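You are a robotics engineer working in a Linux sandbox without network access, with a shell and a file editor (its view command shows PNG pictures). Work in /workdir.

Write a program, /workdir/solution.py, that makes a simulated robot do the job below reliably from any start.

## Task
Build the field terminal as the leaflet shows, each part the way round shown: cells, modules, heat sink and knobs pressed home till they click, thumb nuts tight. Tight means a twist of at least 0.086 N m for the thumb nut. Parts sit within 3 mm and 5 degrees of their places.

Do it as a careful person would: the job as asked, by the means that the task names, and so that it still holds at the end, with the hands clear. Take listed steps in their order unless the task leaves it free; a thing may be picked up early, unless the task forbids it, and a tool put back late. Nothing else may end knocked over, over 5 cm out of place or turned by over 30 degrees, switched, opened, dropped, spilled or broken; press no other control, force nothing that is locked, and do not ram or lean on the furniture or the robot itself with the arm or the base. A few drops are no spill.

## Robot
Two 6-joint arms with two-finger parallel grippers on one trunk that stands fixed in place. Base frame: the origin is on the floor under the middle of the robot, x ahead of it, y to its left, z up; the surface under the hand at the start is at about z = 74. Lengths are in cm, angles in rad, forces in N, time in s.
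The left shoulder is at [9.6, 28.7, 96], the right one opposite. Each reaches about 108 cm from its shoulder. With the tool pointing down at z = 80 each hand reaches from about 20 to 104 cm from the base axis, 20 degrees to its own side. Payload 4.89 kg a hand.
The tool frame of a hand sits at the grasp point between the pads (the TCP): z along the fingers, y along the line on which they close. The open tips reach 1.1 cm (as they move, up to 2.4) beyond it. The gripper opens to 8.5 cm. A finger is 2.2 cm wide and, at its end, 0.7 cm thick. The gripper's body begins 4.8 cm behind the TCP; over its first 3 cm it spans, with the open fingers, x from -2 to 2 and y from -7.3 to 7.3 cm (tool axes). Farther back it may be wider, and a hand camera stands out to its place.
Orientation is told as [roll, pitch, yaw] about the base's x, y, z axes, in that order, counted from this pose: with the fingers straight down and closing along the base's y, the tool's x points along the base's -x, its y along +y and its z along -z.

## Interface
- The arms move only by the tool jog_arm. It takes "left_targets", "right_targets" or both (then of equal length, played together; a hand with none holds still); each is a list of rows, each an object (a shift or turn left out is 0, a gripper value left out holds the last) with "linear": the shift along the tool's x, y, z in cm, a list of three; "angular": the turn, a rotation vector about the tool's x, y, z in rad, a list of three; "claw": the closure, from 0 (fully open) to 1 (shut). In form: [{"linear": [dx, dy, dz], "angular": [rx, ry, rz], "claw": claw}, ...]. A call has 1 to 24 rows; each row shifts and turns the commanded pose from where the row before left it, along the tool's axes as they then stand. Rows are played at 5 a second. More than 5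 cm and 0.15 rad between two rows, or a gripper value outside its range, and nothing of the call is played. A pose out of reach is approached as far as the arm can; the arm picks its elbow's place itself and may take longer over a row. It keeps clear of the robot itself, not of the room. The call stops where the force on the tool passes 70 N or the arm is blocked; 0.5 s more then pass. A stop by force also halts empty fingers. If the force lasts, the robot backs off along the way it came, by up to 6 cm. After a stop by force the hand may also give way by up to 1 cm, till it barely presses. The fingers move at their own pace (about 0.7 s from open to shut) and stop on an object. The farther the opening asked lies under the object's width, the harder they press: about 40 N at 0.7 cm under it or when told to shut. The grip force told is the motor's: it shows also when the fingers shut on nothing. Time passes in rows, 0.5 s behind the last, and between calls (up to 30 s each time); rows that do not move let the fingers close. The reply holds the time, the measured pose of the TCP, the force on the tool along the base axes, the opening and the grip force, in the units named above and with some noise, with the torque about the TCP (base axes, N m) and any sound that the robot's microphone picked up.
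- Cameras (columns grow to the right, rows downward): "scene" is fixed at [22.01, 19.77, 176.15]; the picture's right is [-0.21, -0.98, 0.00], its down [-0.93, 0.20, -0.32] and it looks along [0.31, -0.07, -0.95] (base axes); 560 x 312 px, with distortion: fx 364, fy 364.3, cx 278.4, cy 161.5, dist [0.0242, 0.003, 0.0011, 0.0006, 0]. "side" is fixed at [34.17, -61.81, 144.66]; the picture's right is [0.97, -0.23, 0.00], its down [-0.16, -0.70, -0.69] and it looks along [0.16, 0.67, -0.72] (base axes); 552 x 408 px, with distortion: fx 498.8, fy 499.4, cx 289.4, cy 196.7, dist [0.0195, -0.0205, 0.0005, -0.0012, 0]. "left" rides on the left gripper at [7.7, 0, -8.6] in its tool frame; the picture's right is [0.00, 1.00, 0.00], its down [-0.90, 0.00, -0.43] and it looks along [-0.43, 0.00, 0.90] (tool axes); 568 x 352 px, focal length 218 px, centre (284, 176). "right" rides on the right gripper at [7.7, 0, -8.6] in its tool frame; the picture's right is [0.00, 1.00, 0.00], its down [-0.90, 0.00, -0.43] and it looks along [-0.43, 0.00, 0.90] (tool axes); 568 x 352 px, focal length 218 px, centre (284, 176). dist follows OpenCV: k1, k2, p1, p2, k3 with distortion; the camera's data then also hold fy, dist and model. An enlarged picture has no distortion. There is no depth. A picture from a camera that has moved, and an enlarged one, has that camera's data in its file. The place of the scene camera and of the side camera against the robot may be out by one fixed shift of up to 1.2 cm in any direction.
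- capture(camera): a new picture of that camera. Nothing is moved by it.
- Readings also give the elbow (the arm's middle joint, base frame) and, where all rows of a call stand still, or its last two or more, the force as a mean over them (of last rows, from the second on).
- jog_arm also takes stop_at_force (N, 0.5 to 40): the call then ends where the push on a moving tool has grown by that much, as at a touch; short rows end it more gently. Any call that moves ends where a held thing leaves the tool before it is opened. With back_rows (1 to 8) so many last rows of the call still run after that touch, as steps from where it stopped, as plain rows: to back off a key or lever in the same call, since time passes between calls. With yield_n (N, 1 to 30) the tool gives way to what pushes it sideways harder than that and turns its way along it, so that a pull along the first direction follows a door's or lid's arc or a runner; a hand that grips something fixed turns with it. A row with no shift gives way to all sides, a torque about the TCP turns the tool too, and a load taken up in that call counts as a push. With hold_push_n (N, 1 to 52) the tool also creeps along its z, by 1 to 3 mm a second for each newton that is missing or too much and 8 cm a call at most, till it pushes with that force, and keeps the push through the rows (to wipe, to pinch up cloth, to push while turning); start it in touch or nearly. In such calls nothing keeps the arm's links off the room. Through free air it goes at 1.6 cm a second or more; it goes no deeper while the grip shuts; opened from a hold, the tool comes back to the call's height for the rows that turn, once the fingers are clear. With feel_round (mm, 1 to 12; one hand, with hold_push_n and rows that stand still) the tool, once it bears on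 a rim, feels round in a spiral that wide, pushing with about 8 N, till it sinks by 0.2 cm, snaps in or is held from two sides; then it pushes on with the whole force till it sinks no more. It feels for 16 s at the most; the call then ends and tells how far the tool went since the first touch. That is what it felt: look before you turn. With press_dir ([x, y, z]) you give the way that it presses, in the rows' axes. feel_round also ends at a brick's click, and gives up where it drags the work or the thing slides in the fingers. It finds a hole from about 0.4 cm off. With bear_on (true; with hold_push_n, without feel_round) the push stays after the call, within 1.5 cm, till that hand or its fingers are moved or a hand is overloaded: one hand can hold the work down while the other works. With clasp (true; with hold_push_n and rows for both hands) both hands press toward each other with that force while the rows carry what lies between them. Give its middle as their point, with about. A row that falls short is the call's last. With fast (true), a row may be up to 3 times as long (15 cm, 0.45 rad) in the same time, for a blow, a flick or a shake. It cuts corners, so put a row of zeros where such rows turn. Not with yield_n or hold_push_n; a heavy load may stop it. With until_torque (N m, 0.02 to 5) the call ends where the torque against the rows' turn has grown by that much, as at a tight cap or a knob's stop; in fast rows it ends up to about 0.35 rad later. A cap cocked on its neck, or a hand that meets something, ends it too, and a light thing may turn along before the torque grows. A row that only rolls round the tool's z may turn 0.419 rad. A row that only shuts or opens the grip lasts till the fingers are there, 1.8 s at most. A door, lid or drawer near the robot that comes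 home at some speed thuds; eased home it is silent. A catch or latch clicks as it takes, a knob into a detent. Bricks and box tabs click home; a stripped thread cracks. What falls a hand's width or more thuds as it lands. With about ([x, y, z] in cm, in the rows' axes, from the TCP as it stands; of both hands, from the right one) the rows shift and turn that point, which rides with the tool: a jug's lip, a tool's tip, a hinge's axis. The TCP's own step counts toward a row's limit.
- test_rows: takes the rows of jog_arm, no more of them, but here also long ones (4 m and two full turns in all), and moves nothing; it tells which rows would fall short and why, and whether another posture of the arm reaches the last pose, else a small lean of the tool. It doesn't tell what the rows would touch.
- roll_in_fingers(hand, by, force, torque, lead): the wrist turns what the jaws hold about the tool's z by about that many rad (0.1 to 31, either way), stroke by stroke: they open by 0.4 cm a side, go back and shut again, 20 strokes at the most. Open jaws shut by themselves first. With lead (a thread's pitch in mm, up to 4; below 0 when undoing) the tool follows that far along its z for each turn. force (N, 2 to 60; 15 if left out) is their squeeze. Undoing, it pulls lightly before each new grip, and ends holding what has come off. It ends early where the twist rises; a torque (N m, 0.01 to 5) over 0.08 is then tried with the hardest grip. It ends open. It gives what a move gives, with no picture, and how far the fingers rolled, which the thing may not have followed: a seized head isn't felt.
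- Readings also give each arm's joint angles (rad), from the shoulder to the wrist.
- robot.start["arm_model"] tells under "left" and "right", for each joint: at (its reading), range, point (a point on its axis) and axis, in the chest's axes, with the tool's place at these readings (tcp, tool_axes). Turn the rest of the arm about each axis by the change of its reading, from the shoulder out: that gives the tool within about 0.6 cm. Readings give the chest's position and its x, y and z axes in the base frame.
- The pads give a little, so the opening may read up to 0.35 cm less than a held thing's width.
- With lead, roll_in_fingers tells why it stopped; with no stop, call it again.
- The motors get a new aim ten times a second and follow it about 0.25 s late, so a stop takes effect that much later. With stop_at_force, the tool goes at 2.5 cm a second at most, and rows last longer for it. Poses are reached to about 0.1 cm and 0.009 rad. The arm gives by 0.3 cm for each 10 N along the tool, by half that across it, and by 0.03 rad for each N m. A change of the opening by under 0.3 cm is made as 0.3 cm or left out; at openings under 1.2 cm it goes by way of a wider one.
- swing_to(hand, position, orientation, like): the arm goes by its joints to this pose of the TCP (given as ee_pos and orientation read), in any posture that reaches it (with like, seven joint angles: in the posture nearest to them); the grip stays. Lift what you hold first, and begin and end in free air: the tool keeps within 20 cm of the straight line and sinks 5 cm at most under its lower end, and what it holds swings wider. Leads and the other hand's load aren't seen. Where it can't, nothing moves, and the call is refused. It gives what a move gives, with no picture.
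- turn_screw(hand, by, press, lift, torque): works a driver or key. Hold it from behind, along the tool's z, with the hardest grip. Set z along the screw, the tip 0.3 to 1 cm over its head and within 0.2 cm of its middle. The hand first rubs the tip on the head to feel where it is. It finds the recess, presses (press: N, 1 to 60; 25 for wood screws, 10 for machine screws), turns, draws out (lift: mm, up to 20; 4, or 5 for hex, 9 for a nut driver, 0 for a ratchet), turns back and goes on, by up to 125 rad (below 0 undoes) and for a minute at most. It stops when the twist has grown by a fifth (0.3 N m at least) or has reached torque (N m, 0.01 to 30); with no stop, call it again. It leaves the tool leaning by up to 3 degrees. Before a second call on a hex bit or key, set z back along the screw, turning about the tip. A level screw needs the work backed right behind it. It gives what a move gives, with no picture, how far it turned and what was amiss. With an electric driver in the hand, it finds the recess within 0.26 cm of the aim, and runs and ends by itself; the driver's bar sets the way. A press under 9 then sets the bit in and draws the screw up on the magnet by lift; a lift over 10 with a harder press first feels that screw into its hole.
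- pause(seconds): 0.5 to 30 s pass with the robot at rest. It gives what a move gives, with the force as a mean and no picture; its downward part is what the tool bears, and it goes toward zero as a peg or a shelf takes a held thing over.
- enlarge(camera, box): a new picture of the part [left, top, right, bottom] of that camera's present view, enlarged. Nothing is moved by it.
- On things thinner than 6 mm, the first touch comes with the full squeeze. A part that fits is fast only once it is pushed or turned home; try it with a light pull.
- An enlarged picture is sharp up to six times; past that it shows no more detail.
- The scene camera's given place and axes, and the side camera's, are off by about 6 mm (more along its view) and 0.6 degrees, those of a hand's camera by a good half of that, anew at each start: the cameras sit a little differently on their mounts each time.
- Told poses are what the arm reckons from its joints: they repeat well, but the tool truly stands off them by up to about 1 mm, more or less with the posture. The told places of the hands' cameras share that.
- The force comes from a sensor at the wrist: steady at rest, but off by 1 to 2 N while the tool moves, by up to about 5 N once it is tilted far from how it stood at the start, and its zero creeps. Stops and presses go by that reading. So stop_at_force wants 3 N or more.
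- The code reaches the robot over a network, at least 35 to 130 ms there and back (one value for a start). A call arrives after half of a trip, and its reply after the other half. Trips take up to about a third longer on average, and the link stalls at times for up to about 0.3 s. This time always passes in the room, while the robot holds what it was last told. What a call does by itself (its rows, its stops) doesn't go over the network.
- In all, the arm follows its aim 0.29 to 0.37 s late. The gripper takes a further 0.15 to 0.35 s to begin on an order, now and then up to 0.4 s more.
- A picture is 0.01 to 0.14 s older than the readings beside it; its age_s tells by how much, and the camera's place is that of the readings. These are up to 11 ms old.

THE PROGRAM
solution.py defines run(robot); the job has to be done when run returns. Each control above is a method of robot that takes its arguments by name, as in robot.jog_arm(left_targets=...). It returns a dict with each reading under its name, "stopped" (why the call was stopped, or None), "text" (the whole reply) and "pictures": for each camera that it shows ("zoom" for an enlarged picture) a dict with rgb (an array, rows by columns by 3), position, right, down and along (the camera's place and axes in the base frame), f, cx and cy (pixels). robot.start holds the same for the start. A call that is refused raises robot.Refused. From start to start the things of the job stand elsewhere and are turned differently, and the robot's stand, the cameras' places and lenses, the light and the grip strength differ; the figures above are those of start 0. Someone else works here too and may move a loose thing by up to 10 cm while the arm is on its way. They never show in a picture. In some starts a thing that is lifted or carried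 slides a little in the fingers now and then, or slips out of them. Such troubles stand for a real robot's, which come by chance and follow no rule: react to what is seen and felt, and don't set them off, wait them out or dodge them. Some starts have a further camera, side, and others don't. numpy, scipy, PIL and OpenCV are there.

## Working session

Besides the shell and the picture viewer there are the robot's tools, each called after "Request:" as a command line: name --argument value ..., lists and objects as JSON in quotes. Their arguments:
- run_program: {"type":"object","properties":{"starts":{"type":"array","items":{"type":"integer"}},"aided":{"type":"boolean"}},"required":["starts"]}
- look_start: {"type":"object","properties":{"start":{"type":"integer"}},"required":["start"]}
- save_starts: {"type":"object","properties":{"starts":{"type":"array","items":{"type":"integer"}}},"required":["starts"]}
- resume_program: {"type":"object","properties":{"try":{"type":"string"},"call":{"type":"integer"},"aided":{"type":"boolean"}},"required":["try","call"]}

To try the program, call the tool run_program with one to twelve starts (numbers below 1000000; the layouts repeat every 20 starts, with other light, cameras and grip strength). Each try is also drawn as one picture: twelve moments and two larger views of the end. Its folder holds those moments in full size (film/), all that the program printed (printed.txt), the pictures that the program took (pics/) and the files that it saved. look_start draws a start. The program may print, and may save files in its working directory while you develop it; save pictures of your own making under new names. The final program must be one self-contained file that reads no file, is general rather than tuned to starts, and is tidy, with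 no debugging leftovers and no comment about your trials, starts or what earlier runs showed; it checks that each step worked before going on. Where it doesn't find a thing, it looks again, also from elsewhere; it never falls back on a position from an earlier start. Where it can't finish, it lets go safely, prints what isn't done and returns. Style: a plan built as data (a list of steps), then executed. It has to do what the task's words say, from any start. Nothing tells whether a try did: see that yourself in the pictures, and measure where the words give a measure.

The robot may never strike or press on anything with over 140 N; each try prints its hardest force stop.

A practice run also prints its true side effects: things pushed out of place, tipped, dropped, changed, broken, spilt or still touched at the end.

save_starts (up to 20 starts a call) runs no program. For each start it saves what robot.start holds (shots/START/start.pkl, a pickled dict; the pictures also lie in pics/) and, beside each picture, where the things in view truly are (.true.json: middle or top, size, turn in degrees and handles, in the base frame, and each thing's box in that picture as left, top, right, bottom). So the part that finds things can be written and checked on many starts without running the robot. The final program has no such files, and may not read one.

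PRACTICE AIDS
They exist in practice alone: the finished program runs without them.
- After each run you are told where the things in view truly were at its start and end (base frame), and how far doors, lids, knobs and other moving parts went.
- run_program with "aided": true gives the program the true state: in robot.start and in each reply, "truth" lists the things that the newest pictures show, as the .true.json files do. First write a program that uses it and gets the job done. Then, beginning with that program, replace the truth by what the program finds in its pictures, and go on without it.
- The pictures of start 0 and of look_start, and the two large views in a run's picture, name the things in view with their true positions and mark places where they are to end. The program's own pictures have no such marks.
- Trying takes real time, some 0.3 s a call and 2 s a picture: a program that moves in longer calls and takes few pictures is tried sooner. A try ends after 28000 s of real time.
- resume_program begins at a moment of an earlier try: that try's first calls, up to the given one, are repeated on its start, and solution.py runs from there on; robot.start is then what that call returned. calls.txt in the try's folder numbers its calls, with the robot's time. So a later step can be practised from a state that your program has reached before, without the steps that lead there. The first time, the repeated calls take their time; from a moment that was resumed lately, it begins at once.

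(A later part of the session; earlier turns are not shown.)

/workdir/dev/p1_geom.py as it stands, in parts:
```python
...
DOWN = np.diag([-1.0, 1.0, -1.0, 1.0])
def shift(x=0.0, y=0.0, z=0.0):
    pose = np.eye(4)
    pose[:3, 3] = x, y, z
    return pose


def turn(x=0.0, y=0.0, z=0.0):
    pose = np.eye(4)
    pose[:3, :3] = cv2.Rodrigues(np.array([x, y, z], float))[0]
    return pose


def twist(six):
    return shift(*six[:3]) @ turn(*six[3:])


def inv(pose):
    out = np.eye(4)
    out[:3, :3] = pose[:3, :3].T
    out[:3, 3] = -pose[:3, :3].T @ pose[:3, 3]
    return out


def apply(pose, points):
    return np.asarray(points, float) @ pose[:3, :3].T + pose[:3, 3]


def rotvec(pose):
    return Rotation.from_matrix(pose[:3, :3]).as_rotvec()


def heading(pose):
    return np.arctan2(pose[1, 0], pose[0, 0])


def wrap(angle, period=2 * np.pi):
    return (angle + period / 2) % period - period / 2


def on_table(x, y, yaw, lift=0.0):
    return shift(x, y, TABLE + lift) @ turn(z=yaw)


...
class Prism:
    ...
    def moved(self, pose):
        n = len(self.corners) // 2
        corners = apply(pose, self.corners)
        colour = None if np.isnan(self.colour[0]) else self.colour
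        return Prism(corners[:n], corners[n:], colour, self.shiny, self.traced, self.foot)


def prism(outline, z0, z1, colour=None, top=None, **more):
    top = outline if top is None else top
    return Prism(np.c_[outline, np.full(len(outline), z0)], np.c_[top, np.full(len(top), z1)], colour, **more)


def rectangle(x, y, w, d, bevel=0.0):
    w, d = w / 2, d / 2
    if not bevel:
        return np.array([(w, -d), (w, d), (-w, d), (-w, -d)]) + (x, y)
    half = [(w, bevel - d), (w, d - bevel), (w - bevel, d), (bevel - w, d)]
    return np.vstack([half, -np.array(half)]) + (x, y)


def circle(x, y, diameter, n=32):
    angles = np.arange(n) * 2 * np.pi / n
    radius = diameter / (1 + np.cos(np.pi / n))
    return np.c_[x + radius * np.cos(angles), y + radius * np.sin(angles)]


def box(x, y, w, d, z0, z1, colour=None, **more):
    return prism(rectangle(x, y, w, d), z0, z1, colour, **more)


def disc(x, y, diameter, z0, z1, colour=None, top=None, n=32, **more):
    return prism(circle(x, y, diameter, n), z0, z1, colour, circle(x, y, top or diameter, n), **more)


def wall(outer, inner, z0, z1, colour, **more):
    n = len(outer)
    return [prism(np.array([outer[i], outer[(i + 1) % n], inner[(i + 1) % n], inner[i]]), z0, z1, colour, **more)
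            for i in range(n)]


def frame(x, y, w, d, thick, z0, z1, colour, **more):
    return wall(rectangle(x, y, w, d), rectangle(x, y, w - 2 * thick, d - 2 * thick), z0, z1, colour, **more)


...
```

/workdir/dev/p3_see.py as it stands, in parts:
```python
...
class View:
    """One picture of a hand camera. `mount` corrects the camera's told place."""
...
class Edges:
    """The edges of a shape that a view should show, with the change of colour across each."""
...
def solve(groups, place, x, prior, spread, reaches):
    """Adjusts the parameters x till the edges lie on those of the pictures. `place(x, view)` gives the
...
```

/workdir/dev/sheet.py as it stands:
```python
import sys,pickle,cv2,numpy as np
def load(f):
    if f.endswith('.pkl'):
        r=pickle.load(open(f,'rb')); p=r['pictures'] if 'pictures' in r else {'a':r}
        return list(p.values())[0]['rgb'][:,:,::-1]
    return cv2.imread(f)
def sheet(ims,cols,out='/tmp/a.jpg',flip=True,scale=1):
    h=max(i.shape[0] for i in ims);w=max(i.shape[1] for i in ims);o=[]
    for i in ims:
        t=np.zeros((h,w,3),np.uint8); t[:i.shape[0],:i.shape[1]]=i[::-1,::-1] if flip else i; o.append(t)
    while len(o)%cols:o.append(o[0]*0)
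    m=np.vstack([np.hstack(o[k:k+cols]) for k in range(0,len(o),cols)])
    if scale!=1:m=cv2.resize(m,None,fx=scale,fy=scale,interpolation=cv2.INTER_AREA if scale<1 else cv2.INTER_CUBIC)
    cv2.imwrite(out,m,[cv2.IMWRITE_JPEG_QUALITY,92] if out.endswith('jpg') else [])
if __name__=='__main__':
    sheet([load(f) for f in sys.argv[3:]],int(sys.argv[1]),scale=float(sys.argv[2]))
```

```bash
cd /workdir; python3 -c "
import pickle,glob,numpy as np
np.set_printoptions(precision=3,suppress=True)
for t,c,p,o,j in pickle.load(open(glob.glob('runs/006*/L.pkl')[0],'rb')): print(t,*[int(round(x*100)) for x in c],'|',*[int(round(x*100)) for x in p-c],'|',*[int(round(x*1000)) for x in o],'|',*[int(round(x*1000))%100 for i,x in enumerate(j) if i!=2])
"
```

```text
s 2 0 0 | -2 0 -1 | 0 0 0 | 17 79 4 84 71 17
s 5 0 0 | -5 0 -1 | 0 0 0 | 17 79 4 84 71 17
s 8 0 0 | 3 5 0 | 0 0 0 | 17 81 1 84 71 17
s 10 0 0 | 1 5 1 | 0 0 0 | 17 81 1 84 71 17
s 12 0 0 | -2 5 1 | 0 0 0 | 17 81 1 84 71 17
s 15 0 0 | -5 5 1 | 0 0 0 | 17 81 1 84 71 17
s 18 0 0 | -7 5 1 | 0 0 0 | 17 81 1 84 71 17
s 15 0 0 | -5 5 1 | 0 0 0 | 17 81 1 84 71 17
s 12 0 0 | -2 5 1 | 0 0 0 | 17 81 1 84 71 17
s 10 0 0 | 0 5 1 | 0 0 0 | 17 81 1 84 71 17
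s 8 0 0 | 3 5 1 | 0 0 0 | 17 81 1 84 71 17
s 5 0 0 | 5 5 0 | 0 0 0 | 17 81 1 84 71 17
s 3 0 0 | -3 -1 0 | 0 0 0 | 17 79 4 84 71 17
s 0 0 0 | 0 -1 0 | 0 0 0 | 17 79 4 84 71 17
s -2 0 0 | 2 -1 0 | 0 0 0 | 17 79 4 84 71 17
s -5 0 0 | 5 -1 0 | 0 0 0 | 17 79 4 84 71 17
s -5 2 0 | 5 -3 0 | 0 0 0 | 17 79 4 84 71 17
s -5 5 0 | 5 -6 0 | 0 0 0 | 17 79 4 84 71 17
s -5 8 0 | 5 -8 0 | 0 0 0 | 17 79 4 84 71 17
s -5 10 0 | 3 0 0 | 0 0 0 | 18 81 3 84 71 18
s -5 12 0 | 3 -2 0 | 0 0 0 | 18 81 3 84 71 18
s -5 15 0 | 3 -5 0 | 0 0 0 | 18 81 3 84 71 18
s -5 18 0 | 3 -7 0 | 0 0 0 | 18 81 3 84 71 18
s -5 15 0 | 3 -5 0 | 0 0 0 | 18 81 3 84 71 18
s -5 12 0 | 3 -2 0 | 0 0 0 | 18 81 3 84 71 18
s -5 10 0 | 3 0 0 | 0 0 0 | 18 81 3 84 71 18
s -5 8 0 | 3 3 0 | 0 0 0 | 18 81 3 84 71 18
s -5 5 0 | 3 5 0 | 0 0 0 | 18 81 3 84 71 18
s -5 3 0 | 6 -3 3 | 0 0 0 | 17 79 4 84 71 17
s -5 0 0 | 6 0 3 | 0 0 0 | 17 79 4 84 71 17
s -5 -2 0 | 6 2 3 | 0 0 0 | 17 79 4 84 71 17
s -5 -5 0 | 6 5 3 | 0 0 0 | 17 79 4 84 71 17
s -5 -5 2 | 6 5 1 | 0 0 0 | 17 79 4 84 71 17
s -5 -5 5 | 6 5 -2 | 0 0 0 | 17 79 4 84 71 17
s -5 -5 8 | 6 5 -4 | 0 0 0 | 17 79 4 84 71 17
s -5 -5 10 | 6 5 -7 | 0 0 0 | 17 79 4 84 71 17
s -5 -5 12 | 6 5 -9 | 0 0 0 | 17 79 4 84 71 17
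s -5 -5 15 | 6 3 -3 | 0 0 0 | 17 79 3 82 71 17
s -5 -5 18 | 6 3 -6 | 0 0 0 | 17 79 3 82 71 17
s -5 -5 15 | 6 3 -4 | 0 0 0 | 17 79 3 82 71 17
s -5 -5 12 | 6 3 -1 | 0 0 0 | 17 79 3 82 71 17
s -5 -5 10 | 6 3 1 | 0 0 0 | 17 79 3 82 71 17
s -5 -5 8 | 5 4 -5 | 0 0 0 | 17 79 4 84 71 17
s -5 -5 5 | 5 4 -2 | 0 0 0 | 17 79 4 84 71 17
s -5 -5 3 | 5 4 1 | 0 0 0 | 17 79 4 84 71 17
s -5 -5 0 | 5 4 3 | 0 0 0 | 17 79 4 84 71 17
s -5 -5 -2 | 5 4 6 | 0 0 0 | 17 79 4 84 71 17
s -5 -5 -5 | 4 5 -4 | 0 0 0 | 17 81 6 86 71 17
d -5 -5 -45 | 6 7 -2 | 0 0 0 | 17 86 10 94 71 17
d -5 -5 -85 | 5 5 0 | 0 0 0 | 17 90 13 3 71 17
d -5 -5 -125 | 7 7 1 | 0 0 0 | 17 95 17 12 71 17
d -5 -5 -165 | 2 4 -4 | 0 0 0 | 17 99 22 21 71 17
d -5 -5 -205 | -1 4 2 | 0 0 0 | 17 4 24 28 71 17
d -5 -5 -245 | 0 4 -4 | 0 0 0 | 17 9 29 38 71 17
d -5 -5 -285 | 0 3 -2 | 0 0 0 | 17 14 32 45 71 17
d -5 -5 -325 | -2 2 1 | 0 0 0 | 17 20 34 54 71 17
u -5 -5 -175 | 2 2 -4 | 0 0 0 | 17 0 24 24 71 17
d -5 -5 -325 | 0 4 3 | 0 0 0 | 17 20 34 54 71 17
u -5 -5 -175 | -2 1 -2 | 0 0 0 | 17 0 24 24 71 17
d -5 -5 -325 | -3 2 -3 | 0 0 0 | 17 20 36 55 71 17
u -5 -5 -175 | -4 1 -6 | 0 0 0 | 17 0 24 24 71 17
d -5 -5 -325 | 0 4 -3 | 0 0 0 | 17 20 36 55 71 17
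```

```bash
cd /workdir; cp dev/p2_models.py dev/old_param_models.py; cat > dev/p2_models.py <<'E'
GREEN, LEAF, BOARD, CREAM = (45, 80, 45), (60, 100, 58), (35, 42, 38), (185, 175, 155)
BLACK, SLATE, STEEL, WHITE = (42, 42, 43), (100, 104, 112), (160, 160, 160), (220, 215, 205)
YELLOW, BLUE, NAVY, ORANGE = (200, 165, 40), (65, 120, 195), (38, 70, 125), (225, 120, 40)
BRASS, COPPER, RED, CRIMSON = (190, 135, 45), (175, 110, 45), (175, 40, 38), (125, 28, 30)
CORNERS = [(1, 1), (-1, -1), (-1, 1), (1, -1)]

# The case's own frame: x to the right and y to the back as the leaflet shows it, z up from the bench.
FLOOR, RIM, STUD_TOP, SHAFT_TOP, PLATE_THICK = 0.57, 3.47, 4.98, 5.1, 0.65
STUDS = [(5.45 * a, 7.75 * b) for a, b in CORNERS]
SHAFTS = [(4.1, 0.0), (-4.1, 0.0)]


def pin(x, y, diameter, z0, z1):
    return [disc(x, y, diameter, z0, z1 - 0.15, STEEL, n=16, shiny=True),
            disc(x, y, diameter, z1 - 0.15, z1, STEEL, top=diameter - 0.2, n=16, shiny=True)]


def case_shape():
    solids = wall(rectangle(0, 0, 13.06, 17.46, 0.46), rectangle(0, 0, 12.56, 16.96, 0.31), 0.1, RIM, GREEN)
    solids += [box(0, 0, 12.4, 16.8, 0, FLOOR, BOARD, traced=False)]
    solids += frame(-2.3, 4.8, 3.48, 2.48, 0.2, FLOOR, 0.94, CREAM)
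    solids += frame(2.8, 4.8, 1.88, 2.48, 0.2, FLOOR, 0.94, CREAM)
    solids += [box(-4.65, 4.8, 0.31, 2.6, FLOOR, 0.59, WHITE), box(2.8, 6.7, 1.81, 0.31, FLOOR, 0.59, YELLOW)]
    solids += wall(circle(0, 0.3, 3.09, 24), circle(0, 0.3, 2.7, 24), FLOOR, 1.07, SLATE)
    for y in (-3.1, -6.2):
        solids += [box(0, y, 6.72, 0.8, FLOOR, 0.66, CREAM)]
        solids += [box(3.5, y, 0.27, 2, FLOOR, 1.93, RED), box(-3.5, y, 0.27, 2, FLOOR, 1.93, BLACK)]
        solids += [box(2.4 * a, y + 1.105 * b, 0.78, 0.29, FLOOR, 1.62, CREAM) for a, b in CORNERS]
    for y in (4.1, -4.1):
        for a, b in CORNERS:
            solids += [box(5.355 * a, y + 2.655 * b, 0.79, 0.79, FLOOR, 2.65, SLATE),
                       box(5.605 * a, y + 2.655 * b, 0.29, 0.79, 2.65, 3.15, SLATE),
                       box(5.355 * a, y + 2.905 * b, 0.79, 0.29, 2.65, 3.15, SLATE)]
    for x, y in STUDS:
        solids += [disc(x, y, 0.85, FLOOR, RIM, (120, 80, 25), n=6, traced=False)] + pin(x, y, 0.5, RIM, STUD_TOP)
    for x, y in SHAFTS:
        solids += [box(x, y, 1.17, 1.17, FLOOR, 1.34, STEEL, shiny=True)] + pin(x, y, 0.6, 1.34, SHAFT_TOP)
    return solids


def processor_shape():
    return [box(0, 0, 3, 2, 0, 0.38, BLACK, traced=False), box(0, 0, 4.2, 3.2, 0.38, 0.54, CRIMSON),
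            box(-1.73, 0, 0.5, 2.56, 0.54, 0.94, WHITE), box(0.31, 0, 1.98, 1.98, 0.54, 0.74, STEEL, shiny=True),
            *frame(0.31, 0, 3.04, 3.04, 0.17, 0.54, 1.02, BLACK)]


def radio_shape():
    return [box(0, 0, 1.4, 2, 0, 0.38, BLACK, traced=False), box(0, 0, 2.4, 3.2, 0.38, 0.54, NAVY),
            box(0, 1.12, 1.8, 0.5, 0.54, 0.8, YELLOW), box(0, -0.46, 2.14, 2.08, 0.54, 1.04, STEEL, shiny=True)]


def sink_shape():
    grid = np.linspace(-1.15, 1.15, 6)
    return [box(0, 0, 2.6, 2.6, 0, 0.25, COPPER, foot=True)] + [
        box(x, y, 0.3, 0.3, 0.25, 1.2, COPPER) for x in grid for y in grid]


def speaker_shape():
    return [disc(0, 0, 2.6, 0, 1.28, BLACK, foot=True), disc(0, 0, 2.12, 1.28, 1.33, STEEL, shiny=True)]


def cell_shape():
    lying = shift(z=0.91) @ turn(y=np.pi / 2)
    return [disc(0, 0, 1.82, -3.2, 2.13, BLUE, foot=True).moved(lying),
            disc(0, 0, 1.82, 2.13, 3.2, RED).moved(lying)]


def display_shape():
    return [box(0, 0, 10.8, 5.4, 0, 0.79, STEEL, shiny=True, traced=False), box(0, 0, 10.37, 4.95, 0.79, 0.8, BLACK)]


def keyboard_shape():
    keys = [box(x, y, 0.79, 0.85, 0.8, 1.08, WHITE) for x in np.arange(-4.5, 5) for y in (-0.55, 0.55, 1.65)]
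    keys += [box(x, -1.65, 1.78, 0.85, 0.8, 1.08, WHITE) for x in (-4, 4)]
    return [box(0, 0, 10.8, 5.4, 0, 0.8, (55, 55, 56), foot=True), box(0, -1.65, 5.77, 0.85, 0.8, 1.08, ORANGE)] + keys


def plate_shape():
    top = PLATE_THICK

    def strip(x0, x1, y0, y1):
        return box((x0 + x1) / 2, (y0 + y1) / 2, x1 - x0, y1 - y0, 0, top, LEAF, foot=True)

    def end(y, side):
        outline = [(6.53, y), (6.53, 8.27), (6.07, 8.73), (-6.07, 8.73), (-6.53, 8.27), (-6.53, y)]
        return prism(side * np.array(outline), 0, top, LEAF, foot=True)

    solids = [end(6.3, 1), end(6.47, -1), strip(-6.53, 6.53, -1.73, 1.9)]
    solids += [strip(4.9, 6.53, 1.9, 6.3), strip(-6.53, -4.9, 1.9, 6.3)]
    solids += [strip(5.07, 6.53, -6.47, -1.73), strip(-6.53, -5.07, -6.47, -1.73)]
    solids += [disc(x, y, 0.6, top, top + 0.005, (20, 25, 20), n=16) for x, y in STUDS]
    solids += [disc(x, y, 0.82, top, top + 0.005, (20, 25, 20), n=16) for x, y in SHAFTS]
    solids += [box(0.4 * i, 0.1, 0.16, 1.8, top, top + 0.005, (40, 45, 40)) for i in range(-3, 4)]
    return solids + [box(0, -8.13, 5.8, 0.52, top, top + 0.01, ORANGE)]


def nut_shape():
    return [disc(0, 0, 1.15, 0, 0.25, BRASS, traced=False), disc(0, 0, 1.57, 0.25, 1.06, BRASS, foot=True),
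            disc(0, 0, 0.56, 1.06, 1.065, (60, 40, 15), n=16)]


def knob_shape():
    return [disc(0, 0, 1.79, 0, 1.3, BLACK, foot=True), disc(0, 0, 1.79, 1.3, 1.4, BLACK, top=1.55)]


def tip_reach(opening):
    """How far the fingertips stand beyond the TCP."""
    return 2.4 - 5.715 + np.sqrt(5.715 ** 2 - (opening / 2 - 0.55) ** 2)


def gripper_shape(opening):
    tip, y = tip_reach(opening), opening / 2
    solids = [box(0, 0, 4.4, 5.4, -16, -5.1)]
    for side in (-1, 1):
        solids += [box(0, side * (y + 0.38), 2.4, 0.86, tip - 3.9, tip + 0.1),
                   box(0, side * (y + 1.1), 1.9, 0.8, tip - 4.2, tip - 0.5),
                   box(0, side * (y + 1.7), 3.2, 3.7, tip - 6.2, tip - 3.7),
                   prism(rectangle(0, side * 3.9, 4.2, 7.2), -8.5, tip - 5, top=rectangle(0, side * (y + 1.7), 3.6, 3.7))]
    return solids
E
cat > dev/p5_hand.py <<'E'
# ----------------------------------------------------------------------------
# The hands
# ----------------------------------------------------------------------------

CAMERA = np.array([7.7, 0.0, -8.6])
CAMERA_TILT = 0.445
FULL_OPEN = 8.5


class Trouble(Exception):
    """A step did not go as planned."""


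def tool_at(x, y, z, yaw=0.0, pitch=0.0):
    return shift(x, y, z) @ turn(z=yaw) @ turn(y=pitch) @ DOWN


def camera_at(x, y, z, yaw=0.0, pitch=0.0):
    return tool_at(x, y, z, yaw, pitch) @ shift(*-CAMERA)


class Hand:
    def __init__(self, robot, side):
        self.robot, self.side = robot, side
        self.sign = 1 if side == 'left' else -1
        self.base = np.array(robot.start['arm_model'][side]['point'][0][:2])
        self.mount = np.eye(4)
        self.read(robot.start)
        self.aim = self.pose

    def read(self, reply):
        self.pose = shift(*reply[self.side + '_ee_pos'])
        self.pose[:3, :3] = Rotation.from_euler('xyz', reply[self.side + '_orientation']).as_matrix() @ DOWN[:3, :3]
        self.force = np.array(reply[self.side + '_ft_force'])
        self.moment = np.array(reply[self.side + '_moment'])
        self.opening = reply[self.side + '_grip_width']
        self.squeeze = reply[self.side + '_gripper_force']
        self.stopped, self.text = reply['stopped'], reply['text']

    def wrist_middle(self, place):
        """The yaw at which the last joint stands in the middle of its range."""
        out = np.asarray(place[:2]) - self.base
        return np.arctan2(out[1], out[0]) + self.sign * np.arcsin(13.3 / max(np.linalg.norm(out), 14.0))

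    def yaw_of(self, pose):
        middle = self.wrist_middle(pose[:3, 3])
        return middle + wrap(heading(pose @ DOWN) - middle)

    def wrist_spare(self, pose):
        return 3.05 - abs(self.yaw_of(pose) - self.wrist_middle(pose[:3, 3]))

    def play(self, poses, opening=None, rest=1, **options):
        """Plays one row for each pose and then `rest` still ones. False if the call was stopped."""
        poses = list(poses) + [poses[-1] if len(poses) else self.aim] * rest
        for first in range(0, len(poses), 24):
            rows, last = [], self.aim
            for pose in poses[first:first + 24]:
                step, last = inv(last) @ pose, pose
                rows.append({'linear': step[:3, 3].round(5).tolist(), 'angular': rotvec(step).round(6).tolist()})
            if opening is not None:
                rows[0]['claw'] = float(np.clip(1 - opening / FULL_OPEN, 0, 1))
            self.read(self.robot.jog_arm(**{self.side + '_targets': rows}, **options))
            if self.stopped:
                self.aim = self.pose
                return False
            self.aim = last
        return True

    def line(self, start, goal, stride=4.5):
        """Poses along a straight, eased move; the wrist turns the way that its range allows."""
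        yaws = np.array([self.yaw_of(start), self.yaw_of(goal)])
        leans = np.array([rotvec(turn(z=-yaw) @ pose @ DOWN) for yaw, pose in zip(yaws, (start, goal))])
        swing = abs(yaws[1] - yaws[0]) + np.linalg.norm(leans[1] - leans[0])
        count = int(np.ceil(max(np.linalg.norm(goal[:3, 3] - start[:3, 3]) / stride, swing / 0.145, 1e-3)))
        pace = np.r_[0.3, 0.7, np.ones(count - 1), 0.7, 0.3] if count > 2 else np.ones(count)
        return [shift(*(start[:3, 3] + s * (goal[:3, 3] - start[:3, 3]))) @ turn(z=yaws[0] + s * (yaws[1] - yaws[0]))
                @ turn(*(leans[0] + s * (leans[1] - leans[0]))) @ DOWN for s in np.cumsum(pace) / pace.sum()]

    def move(self, *goals, opening=None, stride=4.5, rest=2):
        poses, start = [], self.aim
        for goal in goals:
            poses += self.line(start, goal, stride)
            start = goal
        if not self.play(poses, opening, rest):
            raise Trouble(f'the {self.side} arm was stopped: {self.stopped}')

    def look(self, points=None, margin=12):
        """A picture of this hand's camera, enlarged to show these points."""
        if points is None:
            picture = self.robot.capture(camera=self.side)['pictures'][self.side]
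        else:
            lens = self.pose @ shift(*CAMERA) @ turn(y=-CAMERA_TILT) @ turn(z=np.pi / 2) @ self.mount
            local = apply(inv(lens), points)
            pixels = (284, 176) + 218.2 * local[:, :2] / np.maximum(local[:, 2:], 1.0)
            return self.look_at_box(*(pixels.min(0) - margin), *(pixels.max(0) + margin))
        return View(picture, self.mount, [(gripper_shape(self.opening), self.pose)])

    def look_at_box(self, left, top, right, bottom):
        width = np.clip(max(right - left, (bottom - top) * 568 / 352), 95, 568)
        size = np.array([width, width * 352 / 568])
        corner = np.clip(np.array([left + right, top + bottom]) / 2 - size / 2, 0, (568, 352) - size)
        area = [int(round(v)) for v in (*corner, *(corner + size))]
        picture = self.robot.enlarge(camera=self.side, box=area)['pictures']['zoom']
        return View(picture, self.mount, [(gripper_shape(self.opening), self.pose)])
E
cat > dev/build.sh <<'E'
#!/bin/bash
# usage: build.sh file... : joins the parts into solution.py
cd /workdir; : > solution.py
for f in "$@"; do cat $f >> solution.py; printf '\n\n' >> solution.py; done
python3 -c "import ast;ast.parse(open('solution.py').read())"
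E
chmod +x dev/build.sh
cat > dev/x_collect.py <<'E'
import pickle,time
def pack(h,v): return dict(rgb=cv2.imencode('.png',v.rgb)[1],f=v.f,centre=v.centre,told=v.told,tool=h.pose,opening=h.opening,side=h.side)
def run(robot):
    L,R=Hand(robot,'left'),Hand(robot,'right'); out={}; t0=time.time()
    T=robot.start['truth']; case=[t for t in T if t['name']=='terminal case'][0]
    park=lambda h: h.move(tool_at(40,h.sign*52,106,0))
    for h,o,ys in ((R,L,(-28,5)),(L,R,(38,))):
        park(o)
        for y in ys:
            for x,cx in ((40,42),(62,62),(84,70))[::-1 if y==5 else 1]:
                h.move(camera_at(cx,y,113,0,CAMERA_TILT-0.384-np.arctan2(x-cx,39)))
                out[f's{x}_{y}']=pack(h,h.look_at_box(142,0,426,176))
    C=on_table(*case['centre'][:2],np.radians(case['yaw']))
    pts=apply(C,[(7*a,9.2*b,z) for a,b in CORNERS for z in (0,5)])
    for h,o in ((L,R),(R,L)):
        park(o); mid=h.wrist_middle(C[:3,3]); h.move(tool_at(C[0,3],C[1,3],100,0))
        for k,(yaw,pitch) in enumerate(((-2.36,0),(-.79,0),(.79,0),(2.36,0),(0.8,-.5),(-.8,.45))):
            yaw+=mid; a=0.15-pitch; d=np.array([np.cos(yaw)*np.sin(a),np.sin(yaw)*np.sin(a),-np.cos(a)])
            h.move(camera_at(*(C[:3,3]+(0,0,2)-23*d),yaw,pitch))
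            out[f'c{h.side}{k}']=pack(h,h.look(pts,0))
        h.move(tool_at(C[0,3],C[1,3],102,0))
    pickle.dump(out,open('data.pkl','wb')); print(time.time()-t0)
E
dev/build.sh dev/p1_geom.py dev/p2_models.py dev/p3_see.py dev/p5_hand.py dev/x_collect.py
python3 - <<'E'
import pickle,numpy as np
for i in range(20):
    s=pickle.load(open(f'/workdir/shots/{i}/start.pkl','rb')); a=s['arm_model']
    print(i,a['left']['point'][0],a['right']['point'][0],np.round(s['left_joint angles'],1)[[0,1,3,4,5,6]],np.round(s['right_joint angles'],1)[[0,1,3,4,5,6]],s['chest position'],s['left_orientation'][2]) if i%4==1 or a['left']['point'][0]!=[6,42,0] or abs(s['left_joint angles'][5]-1.57)+abs(s['right_joint angles'][5]-1.57)>.1 else 0
E
```

```text
1 [6.0, 42.0, 0.0] [6.0, -42.0, 0.0] [0.1 0.2 1.8 1.9 1.6 0.1] [0.1 0.2 1.8 2.  1.6 0.1] [0.0, -0.01, 95.98] 0.0
5 [6.0, 42.0, 0.0] [6.0, -42.0, 0.0] [0.1 0.1 1.9 2.  1.6 0.1] [0.1 0.  1.8 1.9 1.6 0.1] [0.0, 0.0, 95.99] 0.0
9 [6.0, 42.0, 0.0] [6.0, -42.0, 0.0] [0.2 0.1 1.7 1.8 1.6 0.2] [-0.   0.4  1.5  1.9  1.6  0. ] [-0.01, -0.0, 96.01] 0.0
13 [6.0, 42.0, 0.0] [6.0, -42.0, 0.0] [0.  0.2 1.5 1.7 1.6 0. ] [0.  0.2 1.5 1.7 1.6 0. ] [0.0, 0.0, 96.01] 0.0
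17 [6.0, 42.0, 0.0] [6.0, -42.0, 0.0] [0.1 0.3 1.4 1.8 1.6 0.1] [-0.1  0.1  1.8  1.9  1.6 -0.1] [-0.02, 0.02, 96.0] 0.0
```

Request:
run_program --starts '[0,1,2,3]' --aided true

```text
start 0: the program ran to its end; ended at 108 s after 51 calls; force stops 0; side effects: none; picture: runs/007_start0/film.png
truly, at the start (base frame, cm): terminal case middle [58.5, 5.5, 76.6], turned -90.0 degrees; round speaker middle [46.9, -14.9, 74.6], turned -105.0 degrees; keyboard unit middle [61.6, -11.0, 74.5], turned -99.0 degrees; display unit middle [40.6, -5.3, 74.4], turned -166.0 degrees; face plate middle [60.7, 26.3, 75.5], turned -87.0 degrees; battery cell middle [52.9, -8.2, 74.9], turned -75.0 degrees; battery cell middle [41.6, 15.0, 74.9], turned 43.0 degrees; processor module middle [74.0, -7.7, 74.5], turned -110.0 degrees; heat sink middle [70.8, -25.4, 74.6], turned 144.0 degrees; radio module middle [74.1, -19.2, 74.5], turned -80.0 degrees; thumb nut middle [82.2, 31.1, 74.5], turned 59.0 degrees; thumb nut middle [43.6, 25.9, 74.5], turned -79.0 degrees; thumb nut middle [65.2, 43.3, 74.5], turned -82.0 degrees; thumb nut middle [71.3, 2.2, 74.5], turned -48.0 degrees; encoder knob middle [71.8, -1.8, 74.7], turned 62.0 degrees; encoder knob middle [72.5, 12.8, 74.7], turned -3.0 degrees
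truly, at the end (base frame, cm): terminal case middle [58.5, 5.5, 76.6], turned -90.0 degrees; round speaker middle [46.9, -14.9, 74.6], turned -105.0 degrees; keyboard unit middle [61.6, -11.0, 74.5], turned -99.0 degrees; display unit middle [40.6, -5.3, 74.4], turned -166.0 degrees; face plate middle [60.7, 26.3, 75.5], turned -87.0 degrees; battery cell middle [52.9, -8.2, 74.9], turned -75.0 degrees; battery cell middle [41.6, 15.0, 74.9], turned 43.0 degrees; processor module middle [74.0, -7.7, 74.5], turned -110.0 degrees; heat sink middle [70.8, -25.4, 74.6], turned 144.0 degrees; radio module middle [74.1, -19.2, 74.5], turned -80.0 degrees; thumb nut middle [82.2, 31.1, 74.5], turned 59.0 degrees; thumb nut middle [43.6, 25.9, 74.5], turned -79.0 degrees; thumb nut middle [65.2, 43.3, 74.5], turned -82.0 degrees; thumb nut middle [71.3, 2.2, 74.5], turned -48.0 degrees; encoder knob middle [71.8, -1.8, 74.7], turned 62.0 degrees; encoder knob middle [72.5, 12.8, 74.7], turned -3.0 degrees
88.26854085922241

start 1: the program ran to its end; ended at 109 s after 50 calls; force stops 0; side effects: none; picture: runs/007_start1/film.png
truly, at the start (base frame, cm): terminal case middle [66.6, 2.6, 76.6], turned -90.0 degrees; round speaker middle [51.9, -1.2, 74.6], turned 65.0 degrees; keyboard unit middle [75.8, -23.0, 74.5], turned -178.0 degrees; display unit middle [77.2, -9.3, 74.4], turned 175.0 degrees; face plate middle [68.5, 18.0, 75.5], turned -90.0 degrees; battery cell middle [52.1, -28.9, 74.9], turned -48.0 degrees; battery cell middle [57.9, -18.1, 74.9], turned -39.0 degrees; processor module middle [92.7, -28.9, 74.5], turned -4.0 degrees; heat sink middle [49.7, -8.3, 74.6], turned 49.0 degrees; radio module middle [80.7, 13.7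, 74.5], turned -74.0 degrees; thumb nut middle [51.7, 7.8, 74.5], turned 12.0 degrees; thumb nut middle [53.9, 11.7, 74.5], turned 155.0 degrees; thumb nut middle [81.5, 20.4, 74.5], turned -87.0 degrees; thumb nut middle [68.1, 28.9, 74.5], turned 102.0 degrees; encoder knob middle [63.9, 31.5, 74.7], turned -9.0 degrees; encoder knob middle [51.7, 16.8, 74.7], turned 51.0 degrees
truly, at the end (base frame, cm): terminal case middle [66.6, 2.6, 76.6], turned -90.0 degrees; round speaker middle [51.9, -1.2, 74.6], turned 65.0 degrees; keyboard unit middle [75.8, -23.0, 74.5], turned -178.0 degrees; display unit middle [77.2, -9.3, 74.4], turned 175.0 degrees; face plate middle [68.5, 18.0, 75.5], turned -90.0 degrees; battery cell middle [52.1, -28.9, 74.9], turned -48.0 degrees; battery cell middle [57.9, -18.1, 74.9], turned -39.0 degrees; processor module middle [92.7, -28.9, 74.5], turned -4.0 degrees; heat sink middle [49.7, -8.3, 74.6], turned 49.0 degrees; radio module middle [80.7, 13.7, 74.5], turned -74.0 degrees; thumb nut middle [51.7, 7.8, 74.5], turned 12.0 degrees; thumb nut middle [53.9, 11.7, 74.5], turned 155.0 degrees; thumb nut middle [81.5, 20.4, 74.5], turned -87.0 degrees; thumb nut middle [68.1, 28.9, 74.5], turned 102.0 degrees; encoder knob middle [63.9, 31.5, 74.7], turned -9.0 degrees; encoder knob middle [51.7, 16.8, 74.7], turned 51.0 degrees
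88.34855031967163

start 2: the program ran to its end; ended at 110 s after 50 calls; force stops 0; side effects: none; picture: runs/007_start2/film.png
truly, at the start (base frame, cm): terminal case middle [65.4, 7.7, 76.6], turned -91.0 degrees; round speaker middle [78.4, 1.3, 74.6], turned 39.0 degrees; keyboard unit middle [57.0, -6.9, 74.5], turned -89.0 degrees; display unit middle [66.8, -8.0, 74.4], turned -66.0 degrees; face plate middle [67.0, 23.9, 75.5], turned -83.0 degrees; battery cell middle [77.5, -15.2, 74.9], turned 87.0 degrees; battery cell middle [41.8, -23.2, 74.9], turned -4.0 degrees; processor module middle [44.3, -3.7, 74.5], turned -77.0 degrees; heat sink middle [78.2, -7.0, 74.6], turned 127.0 degrees; radio module middle [75.3, -22.3, 74.5], turned 4.0 degrees; thumb nut middle [51.9, 25.0, 74.5], turned -37.0 degrees; thumb nut middle [50.4, 20.0, 74.5], turned 53.0 degrees; thumb nut middle [73.6, 34.1, 74.5], turned 93.0 degrees; thumb nut middle [78.2, 34.1, 74.5], turned -123.0 degrees; encoder knob middle [77.8, 8.8, 74.7], turned -12.0 degrees; encoder knob middle [44.1, 10.8, 74.7], turned -141.0 degrees
truly, at the end (base frame, cm): terminal case middle [65.4, 7.7, 76.6], turned -91.0 degrees; round speaker middle [78.4, 1.3, 74.6], turned 39.0 degrees; keyboard unit middle [57.0, -6.9, 74.5], turned -89.0 degrees; display unit middle [66.8, -8.0, 74.4], turned -66.0 degrees; face plate middle [67.0, 23.9, 75.5], turned -83.0 degrees; battery cell middle [77.5, -15.2, 74.9], turned 87.0 degrees; battery cell middle [41.8, -23.2, 74.9], turned -4.0 degrees; processor module middle [44.3, -3.7, 74.5], turned -77.0 degrees; heat sink middle [78.2, -7.0, 74.6], turned 127.0 degrees; radio module middle [75.3, -22.3, 74.5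], turned 4.0 degrees; thumb nut middle [51.9, 25.0, 74.5], turned -37.0 degrees; thumb nut middle [50.4, 20.0, 74.5], turned 53.0 degrees; thumb nut middle [73.6, 34.1, 74.5], turned 93.0 degrees; thumb nut middle [78.2, 34.1, 74.5], turned -123.0 degrees; encoder knob middle [77.8, 8.8, 74.7], turned -12.0 degrees; encoder knob middle [44.1, 10.8, 74.7], turned -141.0 degrees
85.77111196517944

start 3: the program ran to its end; ended at 107 s after 50 calls; force stops 0; side effects: none; picture: runs/007_start3/film.png
truly, at the start (base frame, cm): terminal case middle [59.1, 5.5, 76.6], turned -86.0 degrees; round speaker middle [87.2, -21.9, 74.6], turned -148.0 degrees; keyboard unit middle [57.3, -9.8, 74.5], turned -94.0 degrees; display unit middle [39.8, -8.3, 74.4], turned 67.0 degrees; face plate middle [61.2, 27.8, 75.5], turned -80.0 degrees; battery cell middle [69.1, -17.3, 74.9], turned 67.0 degrees; battery cell middle [39.5, 14.2, 74.9], turned 56.0 degrees; processor module middle [30.9, -9.0, 74.5], turned 86.0 degrees; heat sink middle [62.7, -25.5, 74.6], turned 109.0 degrees; radio module middle [42.8, -23.2, 74.5], turned 165.0 degrees; thumb nut middle [62.1, 47.0, 74.5], turned -155.0 degrees; thumb nut middle [48.5, 37.8, 74.5], turned 44.0 degrees; thumb nut middle [39.6, 28.9, 74.5], turned -20.0 degrees; thumb nut middle [73.8, 28.3, 74.5], turned 133.0 degrees; encoder knob middle [44.0, 24.3, 74.7], turned -148.0 degrees; encoder knob middle [73.5, 4.2, 74.7], turned 109.0 degrees
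truly, at the end (base frame, cm): terminal case middle [59.1, 5.5, 76.6], turned -86.0 degrees; keyboard unit middle [57.3, -9.8, 74.5], turned -94.0 degrees; display unit middle [39.8, -8.3, 74.4], turned 67.0 degrees; face plate middle [61.2, 27.8, 75.5], turned -80.0 degrees; battery cell middle [69.1, -17.3, 74.9], turned 67.0 degrees; battery cell middle [39.5, 14.2, 74.9], turned 56.0 degrees; processor module middle [30.9, -9.0, 74.5], turned 86.0 degrees; heat sink middle [62.7, -25.5, 74.6], turned 109.0 degrees; radio module middle [42.8, -23.2, 74.5], turned 165.0 degrees; thumb nut middle [62.1, 47.0, 74.5], turned -155.0 degrees; thumb nut middle [48.5, 37.8, 74.5], turned 44.0 degrees; thumb nut middle [39.6, 28.9, 74.5], turned -20.0 degrees; thumb nut middle [73.8, 28.3, 74.5], turned 133.0 degrees; encoder knob middle [44.0, 24.3, 74.7], turned -148.0 degrees; encoder knob middle [73.5, 4.2, 74.7], turned 109.0 degrees; dust brush middle [55.2, 55.5, 77.6], turned -90.0 degrees
86.45763516426086
```

```bash
ls /workdir/runs
```

```text
002_start0
003_start0
004_start0
005_start0
006_start1
007_start0
007_start1
007_start2
007_start3
```

```bash
cd /workdir; cat >> dev/lib.py <<'E'
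import json
def unpack(d,mount=np.eye(4)):
    t=d['told']; p=dict(rgb=cv2.imdecode(d['rgb'],1),f=d['f'],cx=d['centre'][0]+.5,cy=d['centre'][1]+.5,position=t[:3,3],right=t[:3,0],down=t[:3,1],along=t[:3,2])
    v=View(p,mount,[(gripper_shape(d['opening']),d['tool'])]); v.tool=d['tool']; v.pic=p; return v
def truth(i):
    seen={}
    for f in glob.glob(f'/workdir/shots/{i%20}/pics/*.true.json'):
        for t in json.load(open(f))['things']: seen[(t['name'],tuple(t['centre']))]=t
    return list(seen.values())
E
python3 - <<'E'
import sys; sys.path.insert(0,'/workdir/dev')
from lib import *
D=pickle.load(open('runs/007_start1/data.pkl','rb'))
ks=[f's{x}_{y}' for x in (84,62,40) for y in (38,5,-28)]+['cright0','cright4','cright5']
sheet([unpack(D[k]).rgb[:,:,::-1] for k in ks],3)
E
```

```text
(no output)
```

View /tmp/a.jpg

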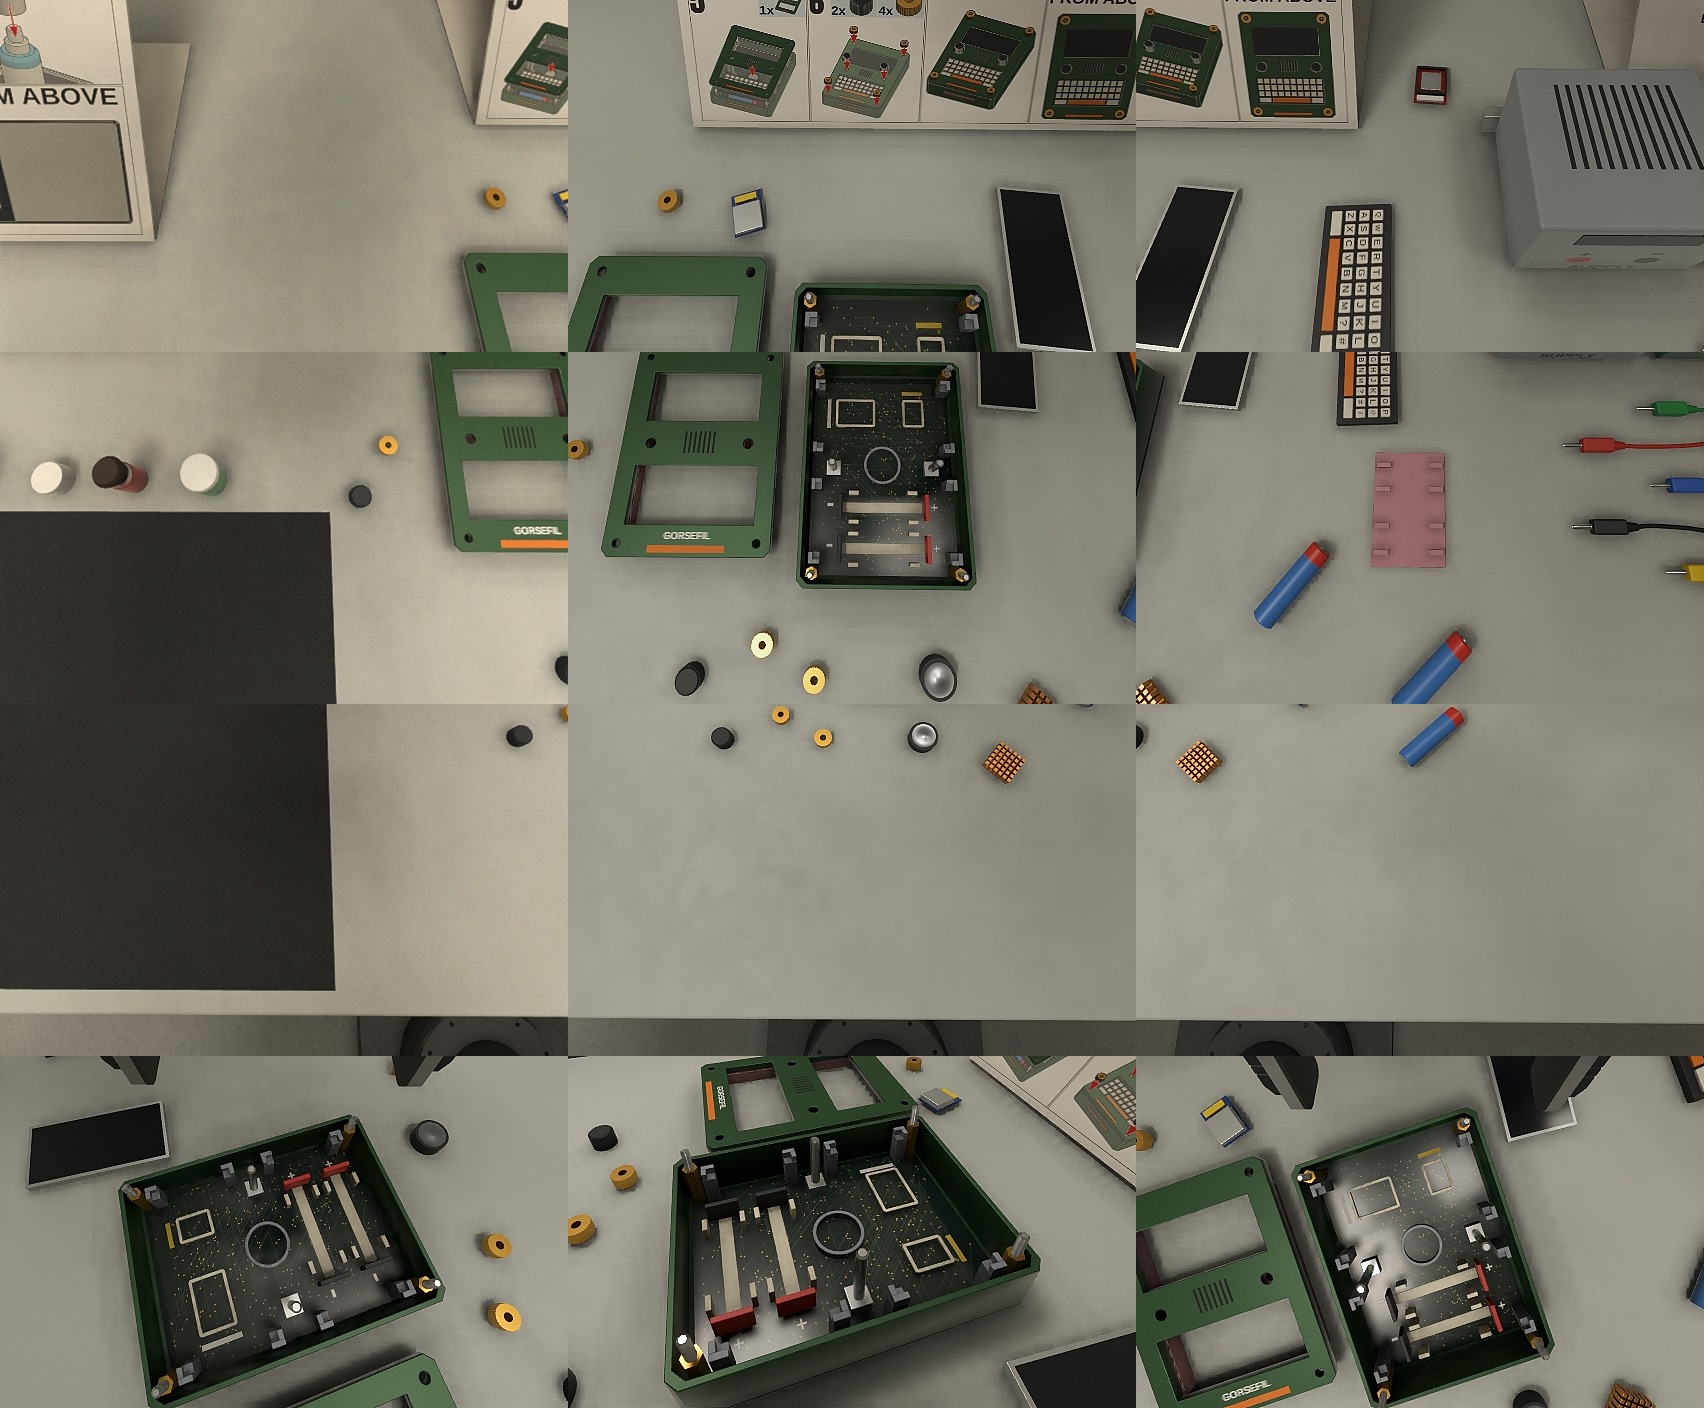

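```bash
cd /workdir; cat > /tmp/c.py <<'E'
import sys; sys.path.insert(0,'/workdir/dev')
from lib import *
import time
S=case_shape()
for i in range(4):
    D=pickle.load(open(f'runs/007_start{i}/data.pkl','rb')); c=[t for t in truth(i) if t['name']=='terminal case'][0]
    for side in('left','right'):
      for use in (range(6),range(4)):
        t0=time.time()
        x=np.r_[np.zeros(6),c['centre'][:2],np.radians(c['yaw'])]; x0=x.copy()
        place=lambda x,v: inv(v.told@twist(x[:6]))@on_table(*x[6:])
        for reaches in((1.2,.8,.5),(.3,.2,.1,.06)):
            V=[unpack(D[f'c{side}{k}'],twist(x[:6])) for k in use]
            G=[Edges(v,S,on_table(*x[6:]),.3) for v in V]
            x,q=solve(G,place,x,x0,np.array([.5]*3+[.01]*3+[2,2,.2]),reaches)
        per=[]
        for g in G:
            y,_=solve([g],lambda y,v: inv(v.pose@inv(v.pose)@v.told@twist(x[:6]))@shift(*y[:3])@on_table(*x[6:])@turn(z=y[3]),np.zeros(4),np.zeros(4),np.ones(4),(.15,.08,.05)); per.append((y*[100,100,100,1000]).round().astype(int).tolist())
        m=np.eye(4); m[:3,:3]=(turn(y=-.445)@turn(z=np.pi/2))[:3,:3]
        print(i,side[0],'tool t',m[:3,:3]@x[:3],'r',x[3:6]*1000,'case',(x-x0)[6:8],round(q,2),str(per).replace(' ',''),round(time.time()-t0,1))
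E
python3 /tmp/c.py
python3 - <<'E'
s=open('/workdir/dev/x_collect.py').read()
s=s.replace("for x,cx in ((40,42),(62,62),(84,70))","for x,cx in ((38,38),(58,58),(78,69))").replace("camera_at(cx,y,113,0,CAMERA_TILT-0.384-np.arctan2(x-cx,39))","camera_at(cx,y,116,0,0.06-np.arctan2(x-cx,42))").replace("look_at_box(142,0,426,176)","look_at_box(114,0,454,211)")
s=s.replace("    C=on_table(","    pickle.dump(out,open('data.pkl','wb')); return\n    C=on_table(").replace("    T=robot.start['truth']; case=[t for t in T if t['name']=='terminal case'][0]\n","")
open('/workdir/dev/x_collect2.py','w').write(s)
E
dev/build.sh dev/p1_geom.py dev/p2_models.py dev/p3_see.py dev/p5_hand.py dev/x_collect2.py
```

```text
0 l tool t [0.53  0.158 0.36 ] r [ -1.365 -10.11   -0.056] case [-0.002 -0.008] 0.88 [[0,0,1,0],[0,1,-2,0],[0,-2,-1,0],[0,2,0,1],[-3,-1,1,0],[1,-2,1,0]] 0.6
0 l tool t [0.543 0.156 0.355] r [-1.95  -9.415 -1.798] case [-0.001 -0.003] 0.9 [[1,-1,2,0],[0,1,-1,0],[-1,-2,0,0],[0,1,1,1]] 0.4
0 r tool t [-0.403  0.257 -0.211] r [-5.314  2.207 -5.192] case [-0.011 -0.003] 0.9 [[-1,0,1,0],[0,0,0,0],[3,-1,0,0],[0,0,-2,0],[-2,-1,1,0],[1,2,-2,0]] 0.6
0 r tool t [-0.382  0.272 -0.208] r [-6.199  0.265  0.305] case [-0.008 -0.005] 0.92 [[0,0,1,0],[0,1,0,0],[1,0,0,0],[-1,-1,-2,0]] 0.4
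1 l tool t [ 0.284 -0.171  0.075] r [3.254 0.134 2.754] case [ 0.053 -0.018] 0.86 [[0,2,-2,0],[0,-1,1,0],[0,0,2,0],[-1,-1,-1,0],[-2,-2,6,-1],[0,1,-2,0]] 0.6
1 l tool t [ 0.328 -0.168  0.082] r [ 1.309 -0.43   4.212] case [ 0.05  -0.019] 0.88 [[0,2,-2,0],[0,-1,1,0],[1,0,3,0],[-1,-1,-1,0]] 0.4
1 r tool t [-0.062  0.17   0.143] r [ 3.083 -0.813 -1.349] case [ 0.017 -0.036] 0.88 [[0,0,0,0],[1,1,0,0],[0,-2,1,0],[-1,-1,-2,0],[0,2,4,0],[-2,-1,-1,0]] 0.6
1 r tool t [-0.117  0.176  0.131] r [ 5.325 -0.141 -4.615] case [ 0.019 -0.04 ] 0.9 [[0,0,1,0],[1,1,0,0],[1,-2,1,0],[-2,0,-2,0]] 0.4
2 l tool t [-0.165 -0.365  0.36 ] r [-5.184  0.593  1.064] case [ 0.034 -0.043] 0.88 [[-1,0,0,0],[0,0,2,0],[0,0,1,0],[1,0,-1,0],[0,1,-1,0],[0,0,-1,0]] 0.6
2 l tool t [-0.158 -0.368  0.367] r [-5.545  1.732 -1.743] case [ 0.035 -0.046] 0.91 [[-1,0,-1,0],[1,0,2,0],[0,0,0,0],[1,0,-2,0]] 0.4
2 r tool t [0.047 0.12  0.004] r [-3.414  4.714 -0.373] case [-0.026  0.039] 0.89 [[0,-1,3,-1],[1,-1,1,0],[-1,0,1,0],[2,0,0,0],[0,1,0,0],[-2,1,-1,0]] 0.6
2 r tool t [0.    0.122 0.008] r [-1.411  5.011 -1.568] case [-0.022  0.034] 0.91 [[0,0,2,0],[0,-1,0,0],[-1,0,0,0],[1,1,-2,0]] 0.4
3 l tool t [-0.141 -0.115  0.555] r [-4.221  5.712 -1.242] case [0.065 0.015] 0.89 [[-1,-1,0,1],[0,1,0,0],[1,0,-1,0],[0,0,-1,0],[-1,0,-2,0],[1,-2,1,0]] 0.6
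3 l tool t [-0.15  -0.1    0.547] r [-3.707  4.173  1.586] case [0.068 0.019] 0.9 [[-1,-1,0,1],[0,1,1,0],[1,0,0,0],[0,0,-1,0]] 0.4
3 r tool t [-0.546 -0.08   0.268] r [ 1.442  5.099 -5.428] case [0.023 0.121] 0.89 [[1,0,1,0],[0,0,1,0],[0,-1,-1,0],[0,0,2,0],[-1,4,2,0],[-3,-1,-3,0]] 0.6
3 r tool t [-0.551 -0.052  0.271] r [ 1.487  2.482 -1.378] case [0.027 0.119] 0.92 [[0,0,0,0],[0,0,0,0],[0,0,-1,0],[-1,0,1,0]] 0.4
```

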